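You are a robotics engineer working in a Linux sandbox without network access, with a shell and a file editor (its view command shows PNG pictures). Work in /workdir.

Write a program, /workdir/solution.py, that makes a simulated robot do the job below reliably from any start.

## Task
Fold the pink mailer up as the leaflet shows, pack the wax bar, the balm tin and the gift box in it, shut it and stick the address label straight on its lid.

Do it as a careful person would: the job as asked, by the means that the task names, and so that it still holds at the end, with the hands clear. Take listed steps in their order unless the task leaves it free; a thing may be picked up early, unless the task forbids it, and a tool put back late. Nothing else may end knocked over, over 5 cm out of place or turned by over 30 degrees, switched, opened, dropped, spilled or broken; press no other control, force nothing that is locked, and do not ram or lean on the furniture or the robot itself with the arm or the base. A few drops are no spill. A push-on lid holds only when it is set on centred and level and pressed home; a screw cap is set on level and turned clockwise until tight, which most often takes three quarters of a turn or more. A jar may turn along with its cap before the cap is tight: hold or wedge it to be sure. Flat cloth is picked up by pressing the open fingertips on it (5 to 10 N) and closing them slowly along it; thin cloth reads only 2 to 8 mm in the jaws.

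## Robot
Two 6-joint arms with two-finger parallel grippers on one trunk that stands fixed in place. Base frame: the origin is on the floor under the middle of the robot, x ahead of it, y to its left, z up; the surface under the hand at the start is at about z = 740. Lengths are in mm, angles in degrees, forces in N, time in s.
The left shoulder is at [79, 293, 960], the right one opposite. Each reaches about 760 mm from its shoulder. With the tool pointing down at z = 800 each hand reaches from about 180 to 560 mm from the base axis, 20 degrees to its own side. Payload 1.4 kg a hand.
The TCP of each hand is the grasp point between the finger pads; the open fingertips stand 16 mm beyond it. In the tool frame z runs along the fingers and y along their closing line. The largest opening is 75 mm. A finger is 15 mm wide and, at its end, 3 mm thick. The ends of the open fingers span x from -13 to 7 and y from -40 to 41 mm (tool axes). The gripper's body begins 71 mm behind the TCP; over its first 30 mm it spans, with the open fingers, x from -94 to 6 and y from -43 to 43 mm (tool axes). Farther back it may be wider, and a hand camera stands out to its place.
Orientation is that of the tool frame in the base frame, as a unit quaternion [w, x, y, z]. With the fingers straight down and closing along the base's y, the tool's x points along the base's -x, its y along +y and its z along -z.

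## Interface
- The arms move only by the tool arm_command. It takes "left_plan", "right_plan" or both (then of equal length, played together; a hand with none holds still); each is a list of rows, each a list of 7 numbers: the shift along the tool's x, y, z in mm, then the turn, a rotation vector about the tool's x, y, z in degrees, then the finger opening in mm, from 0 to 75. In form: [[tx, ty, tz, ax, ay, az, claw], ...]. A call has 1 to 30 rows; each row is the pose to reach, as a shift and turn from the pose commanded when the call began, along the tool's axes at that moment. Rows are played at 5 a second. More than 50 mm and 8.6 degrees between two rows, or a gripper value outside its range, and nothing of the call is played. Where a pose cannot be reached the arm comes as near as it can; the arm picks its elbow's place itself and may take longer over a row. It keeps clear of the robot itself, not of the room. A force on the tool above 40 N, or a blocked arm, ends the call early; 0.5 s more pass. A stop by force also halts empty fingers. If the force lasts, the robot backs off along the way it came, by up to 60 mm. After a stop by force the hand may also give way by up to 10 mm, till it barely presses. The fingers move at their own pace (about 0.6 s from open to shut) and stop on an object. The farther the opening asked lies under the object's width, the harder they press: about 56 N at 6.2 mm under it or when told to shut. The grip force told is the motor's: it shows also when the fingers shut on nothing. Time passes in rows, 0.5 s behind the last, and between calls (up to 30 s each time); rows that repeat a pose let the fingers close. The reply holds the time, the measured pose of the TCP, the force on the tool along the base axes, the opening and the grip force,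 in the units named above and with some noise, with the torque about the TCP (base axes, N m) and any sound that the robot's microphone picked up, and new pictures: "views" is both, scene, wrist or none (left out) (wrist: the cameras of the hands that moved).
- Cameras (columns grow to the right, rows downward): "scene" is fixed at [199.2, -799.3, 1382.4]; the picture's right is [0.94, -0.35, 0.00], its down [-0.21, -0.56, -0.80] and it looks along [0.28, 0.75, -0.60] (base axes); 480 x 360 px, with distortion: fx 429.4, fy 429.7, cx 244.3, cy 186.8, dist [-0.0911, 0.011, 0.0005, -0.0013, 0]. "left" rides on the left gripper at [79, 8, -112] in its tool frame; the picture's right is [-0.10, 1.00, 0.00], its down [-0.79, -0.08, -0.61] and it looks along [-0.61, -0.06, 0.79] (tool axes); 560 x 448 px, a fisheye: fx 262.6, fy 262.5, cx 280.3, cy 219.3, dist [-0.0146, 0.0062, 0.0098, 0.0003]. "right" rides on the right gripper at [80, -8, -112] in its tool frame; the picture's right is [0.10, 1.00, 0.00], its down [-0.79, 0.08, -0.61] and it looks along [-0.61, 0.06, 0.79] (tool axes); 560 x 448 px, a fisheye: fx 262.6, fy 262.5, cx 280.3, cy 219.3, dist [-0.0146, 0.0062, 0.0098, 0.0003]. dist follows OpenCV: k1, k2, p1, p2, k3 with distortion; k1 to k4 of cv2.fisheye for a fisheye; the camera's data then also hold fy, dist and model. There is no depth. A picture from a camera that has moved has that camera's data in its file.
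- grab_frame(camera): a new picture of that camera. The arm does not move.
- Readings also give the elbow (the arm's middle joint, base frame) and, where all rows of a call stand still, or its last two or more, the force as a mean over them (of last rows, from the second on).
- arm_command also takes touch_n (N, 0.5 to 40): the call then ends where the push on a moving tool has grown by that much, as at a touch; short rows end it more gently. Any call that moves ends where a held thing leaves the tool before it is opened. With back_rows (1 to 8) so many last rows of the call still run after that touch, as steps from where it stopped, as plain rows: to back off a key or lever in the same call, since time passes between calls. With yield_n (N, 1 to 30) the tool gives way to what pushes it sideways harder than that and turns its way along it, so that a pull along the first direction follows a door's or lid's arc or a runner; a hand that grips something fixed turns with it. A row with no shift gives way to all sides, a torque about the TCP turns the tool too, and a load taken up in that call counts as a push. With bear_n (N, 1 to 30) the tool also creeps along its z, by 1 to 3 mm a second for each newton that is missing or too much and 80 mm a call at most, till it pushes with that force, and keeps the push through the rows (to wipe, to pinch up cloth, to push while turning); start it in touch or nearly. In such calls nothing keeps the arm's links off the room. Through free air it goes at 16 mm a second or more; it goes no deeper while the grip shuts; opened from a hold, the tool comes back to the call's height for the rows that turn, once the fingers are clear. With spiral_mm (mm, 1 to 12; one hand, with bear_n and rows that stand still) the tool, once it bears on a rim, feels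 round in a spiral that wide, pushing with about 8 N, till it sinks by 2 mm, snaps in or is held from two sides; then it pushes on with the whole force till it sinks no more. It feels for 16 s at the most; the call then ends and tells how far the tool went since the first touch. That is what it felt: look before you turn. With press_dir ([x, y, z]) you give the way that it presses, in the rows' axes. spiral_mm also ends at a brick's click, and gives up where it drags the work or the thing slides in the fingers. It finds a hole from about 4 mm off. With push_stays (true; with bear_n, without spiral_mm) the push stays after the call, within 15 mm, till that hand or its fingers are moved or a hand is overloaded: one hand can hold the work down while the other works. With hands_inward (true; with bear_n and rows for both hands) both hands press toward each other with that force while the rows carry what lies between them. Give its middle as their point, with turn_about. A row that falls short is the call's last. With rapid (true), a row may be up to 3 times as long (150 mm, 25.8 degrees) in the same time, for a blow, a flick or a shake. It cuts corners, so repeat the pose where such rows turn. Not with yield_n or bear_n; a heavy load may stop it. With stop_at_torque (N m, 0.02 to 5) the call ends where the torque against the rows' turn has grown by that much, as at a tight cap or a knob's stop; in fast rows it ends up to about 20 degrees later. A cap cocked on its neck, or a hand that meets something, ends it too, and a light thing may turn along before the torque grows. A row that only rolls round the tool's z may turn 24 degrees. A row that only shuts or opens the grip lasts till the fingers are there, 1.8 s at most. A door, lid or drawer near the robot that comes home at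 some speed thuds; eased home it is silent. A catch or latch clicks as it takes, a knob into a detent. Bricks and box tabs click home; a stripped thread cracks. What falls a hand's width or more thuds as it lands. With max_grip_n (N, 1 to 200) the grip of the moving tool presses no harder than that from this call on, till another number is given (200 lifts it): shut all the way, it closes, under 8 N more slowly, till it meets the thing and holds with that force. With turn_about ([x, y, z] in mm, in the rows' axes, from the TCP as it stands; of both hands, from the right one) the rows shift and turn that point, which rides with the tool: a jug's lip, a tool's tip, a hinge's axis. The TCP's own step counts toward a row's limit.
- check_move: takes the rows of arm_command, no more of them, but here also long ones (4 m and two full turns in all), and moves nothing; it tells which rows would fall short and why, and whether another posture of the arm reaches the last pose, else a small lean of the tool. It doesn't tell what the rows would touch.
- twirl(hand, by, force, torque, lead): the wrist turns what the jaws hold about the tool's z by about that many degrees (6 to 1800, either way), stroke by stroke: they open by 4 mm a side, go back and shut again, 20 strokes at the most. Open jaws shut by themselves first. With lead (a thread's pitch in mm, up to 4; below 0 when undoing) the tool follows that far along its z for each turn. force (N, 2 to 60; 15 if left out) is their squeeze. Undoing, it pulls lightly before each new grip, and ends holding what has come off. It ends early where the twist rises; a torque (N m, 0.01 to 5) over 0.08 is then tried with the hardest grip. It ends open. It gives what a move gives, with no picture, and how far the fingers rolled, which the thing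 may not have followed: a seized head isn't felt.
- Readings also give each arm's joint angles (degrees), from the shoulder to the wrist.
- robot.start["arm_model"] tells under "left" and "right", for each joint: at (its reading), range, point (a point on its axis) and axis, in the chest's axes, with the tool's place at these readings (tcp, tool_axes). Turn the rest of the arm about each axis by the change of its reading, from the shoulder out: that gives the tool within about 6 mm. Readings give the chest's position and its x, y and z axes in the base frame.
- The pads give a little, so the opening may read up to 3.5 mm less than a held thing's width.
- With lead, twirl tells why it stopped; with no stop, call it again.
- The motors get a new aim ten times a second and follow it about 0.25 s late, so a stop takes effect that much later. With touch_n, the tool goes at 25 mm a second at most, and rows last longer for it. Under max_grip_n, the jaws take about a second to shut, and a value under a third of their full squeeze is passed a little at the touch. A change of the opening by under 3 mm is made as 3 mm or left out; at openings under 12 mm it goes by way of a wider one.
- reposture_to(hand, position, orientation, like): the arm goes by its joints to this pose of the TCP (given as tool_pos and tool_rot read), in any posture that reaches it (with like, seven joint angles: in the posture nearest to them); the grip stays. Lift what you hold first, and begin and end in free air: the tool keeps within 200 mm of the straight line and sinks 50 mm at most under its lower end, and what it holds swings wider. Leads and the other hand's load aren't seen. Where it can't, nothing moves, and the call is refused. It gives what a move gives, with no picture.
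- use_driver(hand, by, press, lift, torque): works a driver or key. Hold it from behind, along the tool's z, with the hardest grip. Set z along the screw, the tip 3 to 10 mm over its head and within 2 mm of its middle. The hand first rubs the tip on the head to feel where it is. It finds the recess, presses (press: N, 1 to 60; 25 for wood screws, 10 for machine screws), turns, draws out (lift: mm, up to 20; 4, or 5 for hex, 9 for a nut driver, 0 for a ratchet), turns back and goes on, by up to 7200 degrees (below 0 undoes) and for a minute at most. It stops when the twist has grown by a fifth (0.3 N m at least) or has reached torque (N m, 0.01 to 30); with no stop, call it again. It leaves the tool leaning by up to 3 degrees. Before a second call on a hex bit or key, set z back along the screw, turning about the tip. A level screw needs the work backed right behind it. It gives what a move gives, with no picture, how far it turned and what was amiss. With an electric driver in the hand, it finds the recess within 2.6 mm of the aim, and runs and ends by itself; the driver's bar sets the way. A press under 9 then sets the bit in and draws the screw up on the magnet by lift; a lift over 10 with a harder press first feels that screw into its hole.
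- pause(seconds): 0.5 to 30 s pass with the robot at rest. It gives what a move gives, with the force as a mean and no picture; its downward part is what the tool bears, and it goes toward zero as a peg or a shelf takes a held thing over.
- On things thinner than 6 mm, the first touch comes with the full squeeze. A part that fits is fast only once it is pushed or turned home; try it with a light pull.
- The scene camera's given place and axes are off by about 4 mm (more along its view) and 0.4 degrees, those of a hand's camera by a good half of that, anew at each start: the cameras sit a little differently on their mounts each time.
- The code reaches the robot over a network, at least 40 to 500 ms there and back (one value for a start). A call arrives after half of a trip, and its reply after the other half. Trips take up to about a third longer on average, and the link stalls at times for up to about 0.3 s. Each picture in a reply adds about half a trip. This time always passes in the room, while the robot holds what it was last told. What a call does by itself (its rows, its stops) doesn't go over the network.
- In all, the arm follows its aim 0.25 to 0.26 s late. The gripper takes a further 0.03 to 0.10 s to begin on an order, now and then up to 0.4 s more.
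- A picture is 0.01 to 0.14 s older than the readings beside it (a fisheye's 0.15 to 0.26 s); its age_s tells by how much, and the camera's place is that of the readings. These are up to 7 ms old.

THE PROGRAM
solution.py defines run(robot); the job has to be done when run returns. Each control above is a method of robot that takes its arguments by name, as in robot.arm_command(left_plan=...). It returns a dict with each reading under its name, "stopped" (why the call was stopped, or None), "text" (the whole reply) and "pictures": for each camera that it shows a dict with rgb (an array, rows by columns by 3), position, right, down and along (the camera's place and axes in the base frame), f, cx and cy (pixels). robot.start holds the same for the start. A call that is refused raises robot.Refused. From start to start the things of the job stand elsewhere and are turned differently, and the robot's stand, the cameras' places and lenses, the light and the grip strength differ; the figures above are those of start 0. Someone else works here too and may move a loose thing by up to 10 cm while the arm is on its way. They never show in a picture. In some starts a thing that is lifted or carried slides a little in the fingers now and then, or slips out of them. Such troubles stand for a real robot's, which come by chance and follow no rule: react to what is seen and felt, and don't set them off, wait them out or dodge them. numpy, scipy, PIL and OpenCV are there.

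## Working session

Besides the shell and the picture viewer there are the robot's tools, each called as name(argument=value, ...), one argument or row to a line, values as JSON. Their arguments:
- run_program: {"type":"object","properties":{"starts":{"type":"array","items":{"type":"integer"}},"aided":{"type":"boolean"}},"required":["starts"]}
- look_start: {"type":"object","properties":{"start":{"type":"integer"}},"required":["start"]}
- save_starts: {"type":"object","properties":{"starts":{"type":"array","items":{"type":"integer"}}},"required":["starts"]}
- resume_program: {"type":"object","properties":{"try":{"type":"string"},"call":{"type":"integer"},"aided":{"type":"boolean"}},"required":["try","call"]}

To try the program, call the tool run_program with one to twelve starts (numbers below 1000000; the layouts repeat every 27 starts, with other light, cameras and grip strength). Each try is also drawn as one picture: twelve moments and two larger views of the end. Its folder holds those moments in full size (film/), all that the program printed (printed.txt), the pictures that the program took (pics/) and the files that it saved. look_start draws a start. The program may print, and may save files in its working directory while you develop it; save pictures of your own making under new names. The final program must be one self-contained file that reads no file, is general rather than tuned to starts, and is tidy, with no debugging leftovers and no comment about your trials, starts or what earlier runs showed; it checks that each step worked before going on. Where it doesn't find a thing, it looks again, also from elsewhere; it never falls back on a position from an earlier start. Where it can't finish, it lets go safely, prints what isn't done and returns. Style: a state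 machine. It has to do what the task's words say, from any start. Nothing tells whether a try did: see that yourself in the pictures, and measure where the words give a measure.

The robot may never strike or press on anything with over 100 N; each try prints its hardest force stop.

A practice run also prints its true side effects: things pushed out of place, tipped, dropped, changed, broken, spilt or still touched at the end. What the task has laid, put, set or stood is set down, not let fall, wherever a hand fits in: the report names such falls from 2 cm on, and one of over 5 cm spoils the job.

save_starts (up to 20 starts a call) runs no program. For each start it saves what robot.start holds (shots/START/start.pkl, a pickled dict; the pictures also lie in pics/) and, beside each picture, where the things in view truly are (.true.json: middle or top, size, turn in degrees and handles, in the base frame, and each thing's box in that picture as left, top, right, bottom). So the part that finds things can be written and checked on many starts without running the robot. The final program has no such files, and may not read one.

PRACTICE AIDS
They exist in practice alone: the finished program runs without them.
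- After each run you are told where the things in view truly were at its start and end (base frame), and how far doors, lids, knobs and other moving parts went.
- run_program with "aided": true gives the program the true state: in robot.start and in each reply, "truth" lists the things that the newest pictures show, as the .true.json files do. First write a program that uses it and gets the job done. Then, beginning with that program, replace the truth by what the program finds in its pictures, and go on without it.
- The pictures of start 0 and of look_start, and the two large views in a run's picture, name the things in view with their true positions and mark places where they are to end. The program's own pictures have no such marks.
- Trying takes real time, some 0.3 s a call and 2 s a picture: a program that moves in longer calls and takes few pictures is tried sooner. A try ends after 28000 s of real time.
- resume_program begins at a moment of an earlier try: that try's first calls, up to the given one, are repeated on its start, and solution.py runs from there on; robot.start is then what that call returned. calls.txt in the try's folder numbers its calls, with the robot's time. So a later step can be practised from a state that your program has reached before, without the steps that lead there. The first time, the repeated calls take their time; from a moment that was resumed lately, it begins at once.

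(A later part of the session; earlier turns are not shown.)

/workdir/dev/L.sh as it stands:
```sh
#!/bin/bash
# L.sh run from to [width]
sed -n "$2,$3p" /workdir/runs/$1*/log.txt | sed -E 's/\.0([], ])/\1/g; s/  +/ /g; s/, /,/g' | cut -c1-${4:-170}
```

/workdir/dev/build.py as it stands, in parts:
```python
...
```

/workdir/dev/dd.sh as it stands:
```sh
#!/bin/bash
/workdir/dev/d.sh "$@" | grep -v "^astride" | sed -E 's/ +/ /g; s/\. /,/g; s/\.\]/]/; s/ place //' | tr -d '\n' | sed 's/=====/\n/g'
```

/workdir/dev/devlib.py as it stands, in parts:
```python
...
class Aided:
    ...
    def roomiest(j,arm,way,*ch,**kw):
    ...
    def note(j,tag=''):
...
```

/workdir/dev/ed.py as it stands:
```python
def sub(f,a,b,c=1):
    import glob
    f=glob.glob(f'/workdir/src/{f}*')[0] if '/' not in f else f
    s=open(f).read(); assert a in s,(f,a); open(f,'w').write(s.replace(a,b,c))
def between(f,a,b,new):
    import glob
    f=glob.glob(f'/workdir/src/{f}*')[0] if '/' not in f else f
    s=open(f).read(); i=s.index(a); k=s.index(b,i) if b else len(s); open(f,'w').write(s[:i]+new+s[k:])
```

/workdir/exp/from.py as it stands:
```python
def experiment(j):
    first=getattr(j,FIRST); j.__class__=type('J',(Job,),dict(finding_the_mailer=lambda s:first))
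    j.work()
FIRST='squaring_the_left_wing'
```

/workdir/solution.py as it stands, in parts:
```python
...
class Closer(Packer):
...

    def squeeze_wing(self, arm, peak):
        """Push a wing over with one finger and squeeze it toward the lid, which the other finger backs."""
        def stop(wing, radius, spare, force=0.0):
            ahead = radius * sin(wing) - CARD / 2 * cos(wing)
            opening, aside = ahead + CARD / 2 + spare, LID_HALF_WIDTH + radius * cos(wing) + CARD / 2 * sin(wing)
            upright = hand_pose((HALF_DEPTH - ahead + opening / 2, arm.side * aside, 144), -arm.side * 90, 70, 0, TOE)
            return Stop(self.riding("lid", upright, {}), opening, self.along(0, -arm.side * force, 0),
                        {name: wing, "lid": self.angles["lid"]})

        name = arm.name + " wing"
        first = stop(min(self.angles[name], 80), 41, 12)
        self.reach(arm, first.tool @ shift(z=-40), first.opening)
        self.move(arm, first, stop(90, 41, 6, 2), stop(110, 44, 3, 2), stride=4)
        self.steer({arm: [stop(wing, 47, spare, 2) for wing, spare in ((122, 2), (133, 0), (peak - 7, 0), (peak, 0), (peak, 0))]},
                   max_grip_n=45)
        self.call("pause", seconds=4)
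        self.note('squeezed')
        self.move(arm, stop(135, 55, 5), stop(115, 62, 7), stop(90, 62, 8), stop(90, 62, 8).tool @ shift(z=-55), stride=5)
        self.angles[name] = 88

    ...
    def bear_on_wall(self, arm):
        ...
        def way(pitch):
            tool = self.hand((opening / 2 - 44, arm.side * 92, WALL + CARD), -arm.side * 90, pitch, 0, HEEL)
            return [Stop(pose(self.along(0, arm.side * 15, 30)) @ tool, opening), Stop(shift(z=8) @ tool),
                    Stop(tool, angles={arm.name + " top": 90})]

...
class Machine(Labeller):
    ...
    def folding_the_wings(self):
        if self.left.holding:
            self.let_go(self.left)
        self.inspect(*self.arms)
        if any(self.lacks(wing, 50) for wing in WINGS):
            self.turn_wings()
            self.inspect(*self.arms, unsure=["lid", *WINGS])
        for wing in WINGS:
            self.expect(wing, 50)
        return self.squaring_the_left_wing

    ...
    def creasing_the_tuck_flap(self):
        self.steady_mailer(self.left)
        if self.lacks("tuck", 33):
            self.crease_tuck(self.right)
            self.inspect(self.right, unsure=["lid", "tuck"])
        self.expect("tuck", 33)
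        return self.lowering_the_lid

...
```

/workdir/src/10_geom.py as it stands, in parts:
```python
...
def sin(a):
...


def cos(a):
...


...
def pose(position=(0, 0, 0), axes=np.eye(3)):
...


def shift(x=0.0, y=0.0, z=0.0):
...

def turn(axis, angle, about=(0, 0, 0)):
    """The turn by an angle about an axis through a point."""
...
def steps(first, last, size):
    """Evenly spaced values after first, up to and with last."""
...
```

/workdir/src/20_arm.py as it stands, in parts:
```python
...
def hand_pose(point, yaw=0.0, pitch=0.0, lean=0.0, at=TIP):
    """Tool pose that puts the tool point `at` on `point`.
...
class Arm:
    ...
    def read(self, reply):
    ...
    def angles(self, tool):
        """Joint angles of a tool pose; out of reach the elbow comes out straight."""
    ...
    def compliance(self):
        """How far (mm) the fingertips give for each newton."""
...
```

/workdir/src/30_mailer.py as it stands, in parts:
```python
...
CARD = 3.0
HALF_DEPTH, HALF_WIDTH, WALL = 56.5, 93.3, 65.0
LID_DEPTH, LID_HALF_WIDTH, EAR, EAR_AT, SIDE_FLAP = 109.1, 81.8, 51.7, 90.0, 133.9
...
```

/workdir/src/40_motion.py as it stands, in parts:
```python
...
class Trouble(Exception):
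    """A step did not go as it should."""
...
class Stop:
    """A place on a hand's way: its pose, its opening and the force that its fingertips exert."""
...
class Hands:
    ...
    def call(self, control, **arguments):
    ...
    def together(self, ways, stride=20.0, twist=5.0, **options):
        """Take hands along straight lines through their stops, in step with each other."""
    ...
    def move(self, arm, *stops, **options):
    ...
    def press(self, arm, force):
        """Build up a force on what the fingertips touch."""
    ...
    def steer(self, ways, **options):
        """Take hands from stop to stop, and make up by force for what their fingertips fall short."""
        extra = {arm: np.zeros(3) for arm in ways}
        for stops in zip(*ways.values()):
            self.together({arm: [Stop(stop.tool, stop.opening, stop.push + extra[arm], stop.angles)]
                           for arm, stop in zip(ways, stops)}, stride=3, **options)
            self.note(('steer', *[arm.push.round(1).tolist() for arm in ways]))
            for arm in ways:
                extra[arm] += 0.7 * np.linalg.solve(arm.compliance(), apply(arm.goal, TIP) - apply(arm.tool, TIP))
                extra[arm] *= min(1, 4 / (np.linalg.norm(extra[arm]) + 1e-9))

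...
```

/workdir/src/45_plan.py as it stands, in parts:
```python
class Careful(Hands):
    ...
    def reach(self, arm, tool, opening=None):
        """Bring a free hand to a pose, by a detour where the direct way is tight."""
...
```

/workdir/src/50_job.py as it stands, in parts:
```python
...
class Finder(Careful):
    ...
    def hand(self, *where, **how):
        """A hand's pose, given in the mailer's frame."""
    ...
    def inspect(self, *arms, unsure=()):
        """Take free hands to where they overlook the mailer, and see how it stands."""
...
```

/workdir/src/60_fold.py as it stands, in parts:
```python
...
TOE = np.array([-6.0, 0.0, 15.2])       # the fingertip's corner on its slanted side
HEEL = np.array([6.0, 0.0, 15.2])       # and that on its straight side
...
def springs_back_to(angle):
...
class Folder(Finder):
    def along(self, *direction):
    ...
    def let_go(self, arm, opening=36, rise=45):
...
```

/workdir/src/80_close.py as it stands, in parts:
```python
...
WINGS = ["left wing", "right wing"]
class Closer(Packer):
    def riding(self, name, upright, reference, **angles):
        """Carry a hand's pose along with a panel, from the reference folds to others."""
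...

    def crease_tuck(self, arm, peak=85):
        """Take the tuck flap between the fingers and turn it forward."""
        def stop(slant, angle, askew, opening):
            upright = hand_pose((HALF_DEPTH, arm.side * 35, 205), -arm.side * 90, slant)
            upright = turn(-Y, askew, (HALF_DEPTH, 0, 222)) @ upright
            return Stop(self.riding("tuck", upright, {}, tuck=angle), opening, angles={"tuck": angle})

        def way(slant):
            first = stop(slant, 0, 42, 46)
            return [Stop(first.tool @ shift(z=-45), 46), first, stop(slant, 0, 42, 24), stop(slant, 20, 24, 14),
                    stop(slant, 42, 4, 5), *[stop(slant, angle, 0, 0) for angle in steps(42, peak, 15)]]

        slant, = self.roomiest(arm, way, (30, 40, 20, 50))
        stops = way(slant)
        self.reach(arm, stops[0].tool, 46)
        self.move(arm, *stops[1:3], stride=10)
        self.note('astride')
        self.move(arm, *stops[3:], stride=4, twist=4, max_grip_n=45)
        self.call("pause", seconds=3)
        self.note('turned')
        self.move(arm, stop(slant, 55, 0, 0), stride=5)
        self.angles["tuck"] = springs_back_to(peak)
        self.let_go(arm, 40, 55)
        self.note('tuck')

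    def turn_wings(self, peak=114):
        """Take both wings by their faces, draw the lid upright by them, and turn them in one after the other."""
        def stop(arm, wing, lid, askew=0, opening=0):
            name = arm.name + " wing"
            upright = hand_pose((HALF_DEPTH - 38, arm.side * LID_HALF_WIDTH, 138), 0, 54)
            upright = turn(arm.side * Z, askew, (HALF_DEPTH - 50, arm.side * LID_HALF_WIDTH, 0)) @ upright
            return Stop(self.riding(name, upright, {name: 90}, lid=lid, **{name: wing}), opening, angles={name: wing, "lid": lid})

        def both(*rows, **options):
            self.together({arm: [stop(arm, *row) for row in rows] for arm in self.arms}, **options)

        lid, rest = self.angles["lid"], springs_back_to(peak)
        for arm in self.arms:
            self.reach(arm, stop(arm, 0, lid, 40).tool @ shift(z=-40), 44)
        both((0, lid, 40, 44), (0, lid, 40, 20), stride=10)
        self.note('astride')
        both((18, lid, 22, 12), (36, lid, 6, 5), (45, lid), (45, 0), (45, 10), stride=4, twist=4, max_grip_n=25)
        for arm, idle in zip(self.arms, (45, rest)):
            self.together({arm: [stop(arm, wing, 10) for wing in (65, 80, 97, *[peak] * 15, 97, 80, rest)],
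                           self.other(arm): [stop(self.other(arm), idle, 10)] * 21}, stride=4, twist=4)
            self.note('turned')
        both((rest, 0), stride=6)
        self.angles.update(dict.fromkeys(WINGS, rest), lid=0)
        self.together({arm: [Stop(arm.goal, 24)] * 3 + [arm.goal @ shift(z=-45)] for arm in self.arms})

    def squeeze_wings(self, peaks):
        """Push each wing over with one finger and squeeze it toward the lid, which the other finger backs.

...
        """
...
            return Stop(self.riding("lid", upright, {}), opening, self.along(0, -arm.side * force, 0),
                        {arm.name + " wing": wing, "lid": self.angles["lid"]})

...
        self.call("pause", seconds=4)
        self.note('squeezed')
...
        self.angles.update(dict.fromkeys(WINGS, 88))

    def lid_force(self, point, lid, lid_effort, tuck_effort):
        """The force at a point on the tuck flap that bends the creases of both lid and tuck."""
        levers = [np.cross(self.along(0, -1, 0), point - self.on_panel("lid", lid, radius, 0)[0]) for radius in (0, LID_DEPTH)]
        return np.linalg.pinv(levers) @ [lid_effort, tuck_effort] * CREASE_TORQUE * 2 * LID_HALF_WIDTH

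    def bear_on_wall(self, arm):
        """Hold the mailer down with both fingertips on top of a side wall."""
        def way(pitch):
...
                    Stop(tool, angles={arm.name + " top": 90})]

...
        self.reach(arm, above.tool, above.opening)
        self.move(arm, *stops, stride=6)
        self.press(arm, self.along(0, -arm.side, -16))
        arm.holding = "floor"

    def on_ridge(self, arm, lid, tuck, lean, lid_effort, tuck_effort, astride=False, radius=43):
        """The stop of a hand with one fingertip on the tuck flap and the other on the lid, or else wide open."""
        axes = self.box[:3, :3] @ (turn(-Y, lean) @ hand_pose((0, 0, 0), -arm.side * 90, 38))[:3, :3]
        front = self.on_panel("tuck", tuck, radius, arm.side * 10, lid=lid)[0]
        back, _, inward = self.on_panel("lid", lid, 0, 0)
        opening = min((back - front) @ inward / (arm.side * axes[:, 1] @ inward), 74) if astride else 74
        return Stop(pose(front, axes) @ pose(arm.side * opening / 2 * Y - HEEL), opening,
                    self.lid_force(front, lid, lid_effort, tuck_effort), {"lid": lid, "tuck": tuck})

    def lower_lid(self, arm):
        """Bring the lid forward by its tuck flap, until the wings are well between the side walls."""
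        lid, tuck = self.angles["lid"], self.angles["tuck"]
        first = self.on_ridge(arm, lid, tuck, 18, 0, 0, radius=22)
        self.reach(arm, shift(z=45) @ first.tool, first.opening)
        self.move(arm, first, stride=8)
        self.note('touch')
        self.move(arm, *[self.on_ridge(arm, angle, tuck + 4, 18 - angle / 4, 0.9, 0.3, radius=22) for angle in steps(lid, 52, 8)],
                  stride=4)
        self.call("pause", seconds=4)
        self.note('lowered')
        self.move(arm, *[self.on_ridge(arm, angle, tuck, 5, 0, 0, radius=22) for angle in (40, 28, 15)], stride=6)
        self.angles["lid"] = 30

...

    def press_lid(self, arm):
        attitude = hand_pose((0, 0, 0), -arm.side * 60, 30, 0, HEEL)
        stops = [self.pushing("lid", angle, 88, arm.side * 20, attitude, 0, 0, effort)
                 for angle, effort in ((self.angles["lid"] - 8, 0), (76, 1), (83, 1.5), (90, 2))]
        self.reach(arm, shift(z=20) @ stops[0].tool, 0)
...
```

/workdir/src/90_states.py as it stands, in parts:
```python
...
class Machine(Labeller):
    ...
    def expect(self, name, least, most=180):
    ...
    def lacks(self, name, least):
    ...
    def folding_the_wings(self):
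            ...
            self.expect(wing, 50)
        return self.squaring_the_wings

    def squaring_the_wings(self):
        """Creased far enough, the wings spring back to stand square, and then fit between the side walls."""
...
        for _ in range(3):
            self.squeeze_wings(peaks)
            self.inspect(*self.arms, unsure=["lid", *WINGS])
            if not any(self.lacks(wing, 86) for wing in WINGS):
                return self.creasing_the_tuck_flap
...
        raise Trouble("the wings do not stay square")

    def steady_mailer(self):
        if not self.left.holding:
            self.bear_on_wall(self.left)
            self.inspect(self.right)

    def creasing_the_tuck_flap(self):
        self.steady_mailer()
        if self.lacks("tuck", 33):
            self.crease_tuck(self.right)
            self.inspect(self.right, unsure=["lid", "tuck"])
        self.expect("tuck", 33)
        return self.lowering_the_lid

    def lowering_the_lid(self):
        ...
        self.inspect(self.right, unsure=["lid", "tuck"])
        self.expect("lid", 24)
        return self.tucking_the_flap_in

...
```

```bash
cd /workdir && python3 - <<'E'
exec(open('dev/ed.py').read())
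between('80','    def squeeze_wing(self','    def lid_force','''    def squeeze_wings(self, peaks):
        """Push each wing over with one finger and squeeze it toward the lid, which the other finger backs.

        The fingers end beyond the wing's edge, so that their opening alone sets its angle.
        """
        def stop(arm, wing, radius, spare, force=0.0):
            ahead = min(radius, WING) * sin(wing) - CARD / 2 * cos(wing) + max(spare - 6, 0)
            opening, aside = ahead + CARD / 2 + min(spare, 6), LID_HALF_WIDTH + radius * cos(wing) + CARD / 2 * sin(wing)
            upright = hand_pose((HALF_DEPTH - ahead + opening / 2, arm.side * aside, 142), -arm.side * 90, 72, 0, TOE)
            return Stop(self.riding("lid", upright, {}), opening, self.along(0, -arm.side * force, 0),
                        {arm.name + " wing": wing, "lid": self.angles["lid"]})

        firsts = {arm: stop(arm, min(self.angles[arm.name + " wing"], 80), 42, 6) for arm in self.arms}
        for arm, first in firsts.items():
            self.reach(arm, first.tool @ shift(z=-35), first.opening)
        self.together({arm: [first, stop(arm, 90, 42, 6, 2), stop(arm, 110, 45, 3, 2)] for arm, first in firsts.items()}, stride=4)
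        self.steer({arm: [stop(arm, *row, 2) for row in ((124, 51, 2), (134, 58, 1), (peak - 7, 62, 0), (peak, 61, 0))]
                    for arm, peak in peaks.items()}, max_grip_n=25)
        self.call("pause", seconds=4)
        self.note('squeezed')
        self.together({arm: [stop(arm, 140, 66, 16), stop(arm, 120, 70, 20), stop(arm, 90, 56, 14),
                             stop(arm, 90, 56, 14).tool @ shift(z=-50)] for arm in self.arms}, stride=5)
        self.angles.update(dict.fromkeys(WINGS, 88))

''')
between('90','    def steady_mailer(self','    def creasing_the_tuck_flap','''    def squaring_the_wings(self):
        """Creased far enough, the wings spring back to stand square, and then fit between the side walls."""
        peaks = dict.fromkeys(self.arms, 149 + 3 * self.attempt)
        for _ in range(3):
            self.squeeze_wings(peaks)
            self.inspect(*self.arms, unsure=["lid", *WINGS])
            if not any(self.lacks(wing, 86) for wing in WINGS):
                return self.creasing_the_tuck_flap
            peaks = {arm: min(peak + 1.3 * (90 - self.angles[arm.name + " wing"]), 166) for arm, peak in peaks.items()}
        raise Trouble("the wings do not stay square")

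    def steady_mailer(self):
        if not self.left.holding:
            self.bear_on_wall(self.left)
            self.inspect(self.right)

''')
sub('90','return self.squaring_the_left_wing','return self.squaring_the_wings')
s=open('src/90_states.py').read().replace('self.steady_mailer(self.left)','self.steady_mailer()'); open('src/90_states.py','w').write(s)
between('80','    def bear_on_wall(self','    def on_ridge','''    def bear_on_wall(self, arm):
        """Hold the mailer down with both fingertips on top of a side wall."""
        def way(pitch):
            tool = self.hand((-14, arm.side * 90.5, WALL + CARD), -arm.side * 90, pitch, 0, HEEL)
            return [Stop(pose(self.along(0, arm.side * 15, 30)) @ tool, 60), Stop(shift(z=8) @ tool),
                    Stop(tool, angles={arm.name + " top": 90})]

        above, *stops = way(*self.roomiest(arm, way, (58, 46, 34)))
        self.reach(arm, above.tool, above.opening)
        self.move(arm, *stops, stride=6)
        self.press(arm, self.along(0, -arm.side, -16))
        arm.holding = "floor"

''')
E
grep -n "^EAR\b\|^LID_\|^HALF_\|^SIDE_FLAP\|^WALL\|^EAR" src/30_mailer.py; sed -n 1,14p src/30_mailer.py
```

```text
7:HALF_DEPTH, HALF_WIDTH, WALL = 56.5, 93.3, 65.0
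8:LID_DEPTH, LID_HALF_WIDTH, EAR, EAR_AT, SIDE_FLAP = 109.1, 81.8, 51.7, 90.0, 133.9

# ---------------------------------------------------------------- the mailer
# Its frame lies on the table under the middle of its floor: x runs from the
# front wall to the lid, y to the left. Outlines are those of the flat blank.

CARD = 3.0
HALF_DEPTH, HALF_WIDTH, WALL = 56.5, 93.3, 65.0
LID_DEPTH, LID_HALF_WIDTH, EAR, EAR_AT, SIDE_FLAP = 109.1, 81.8, 51.7, 90.0, 133.9
SIDES = {1: "left", -1: "right"}


def _panels():
    """name -> (parent, point on the crease, crease axis, outline)."""
    def whole(half):
```

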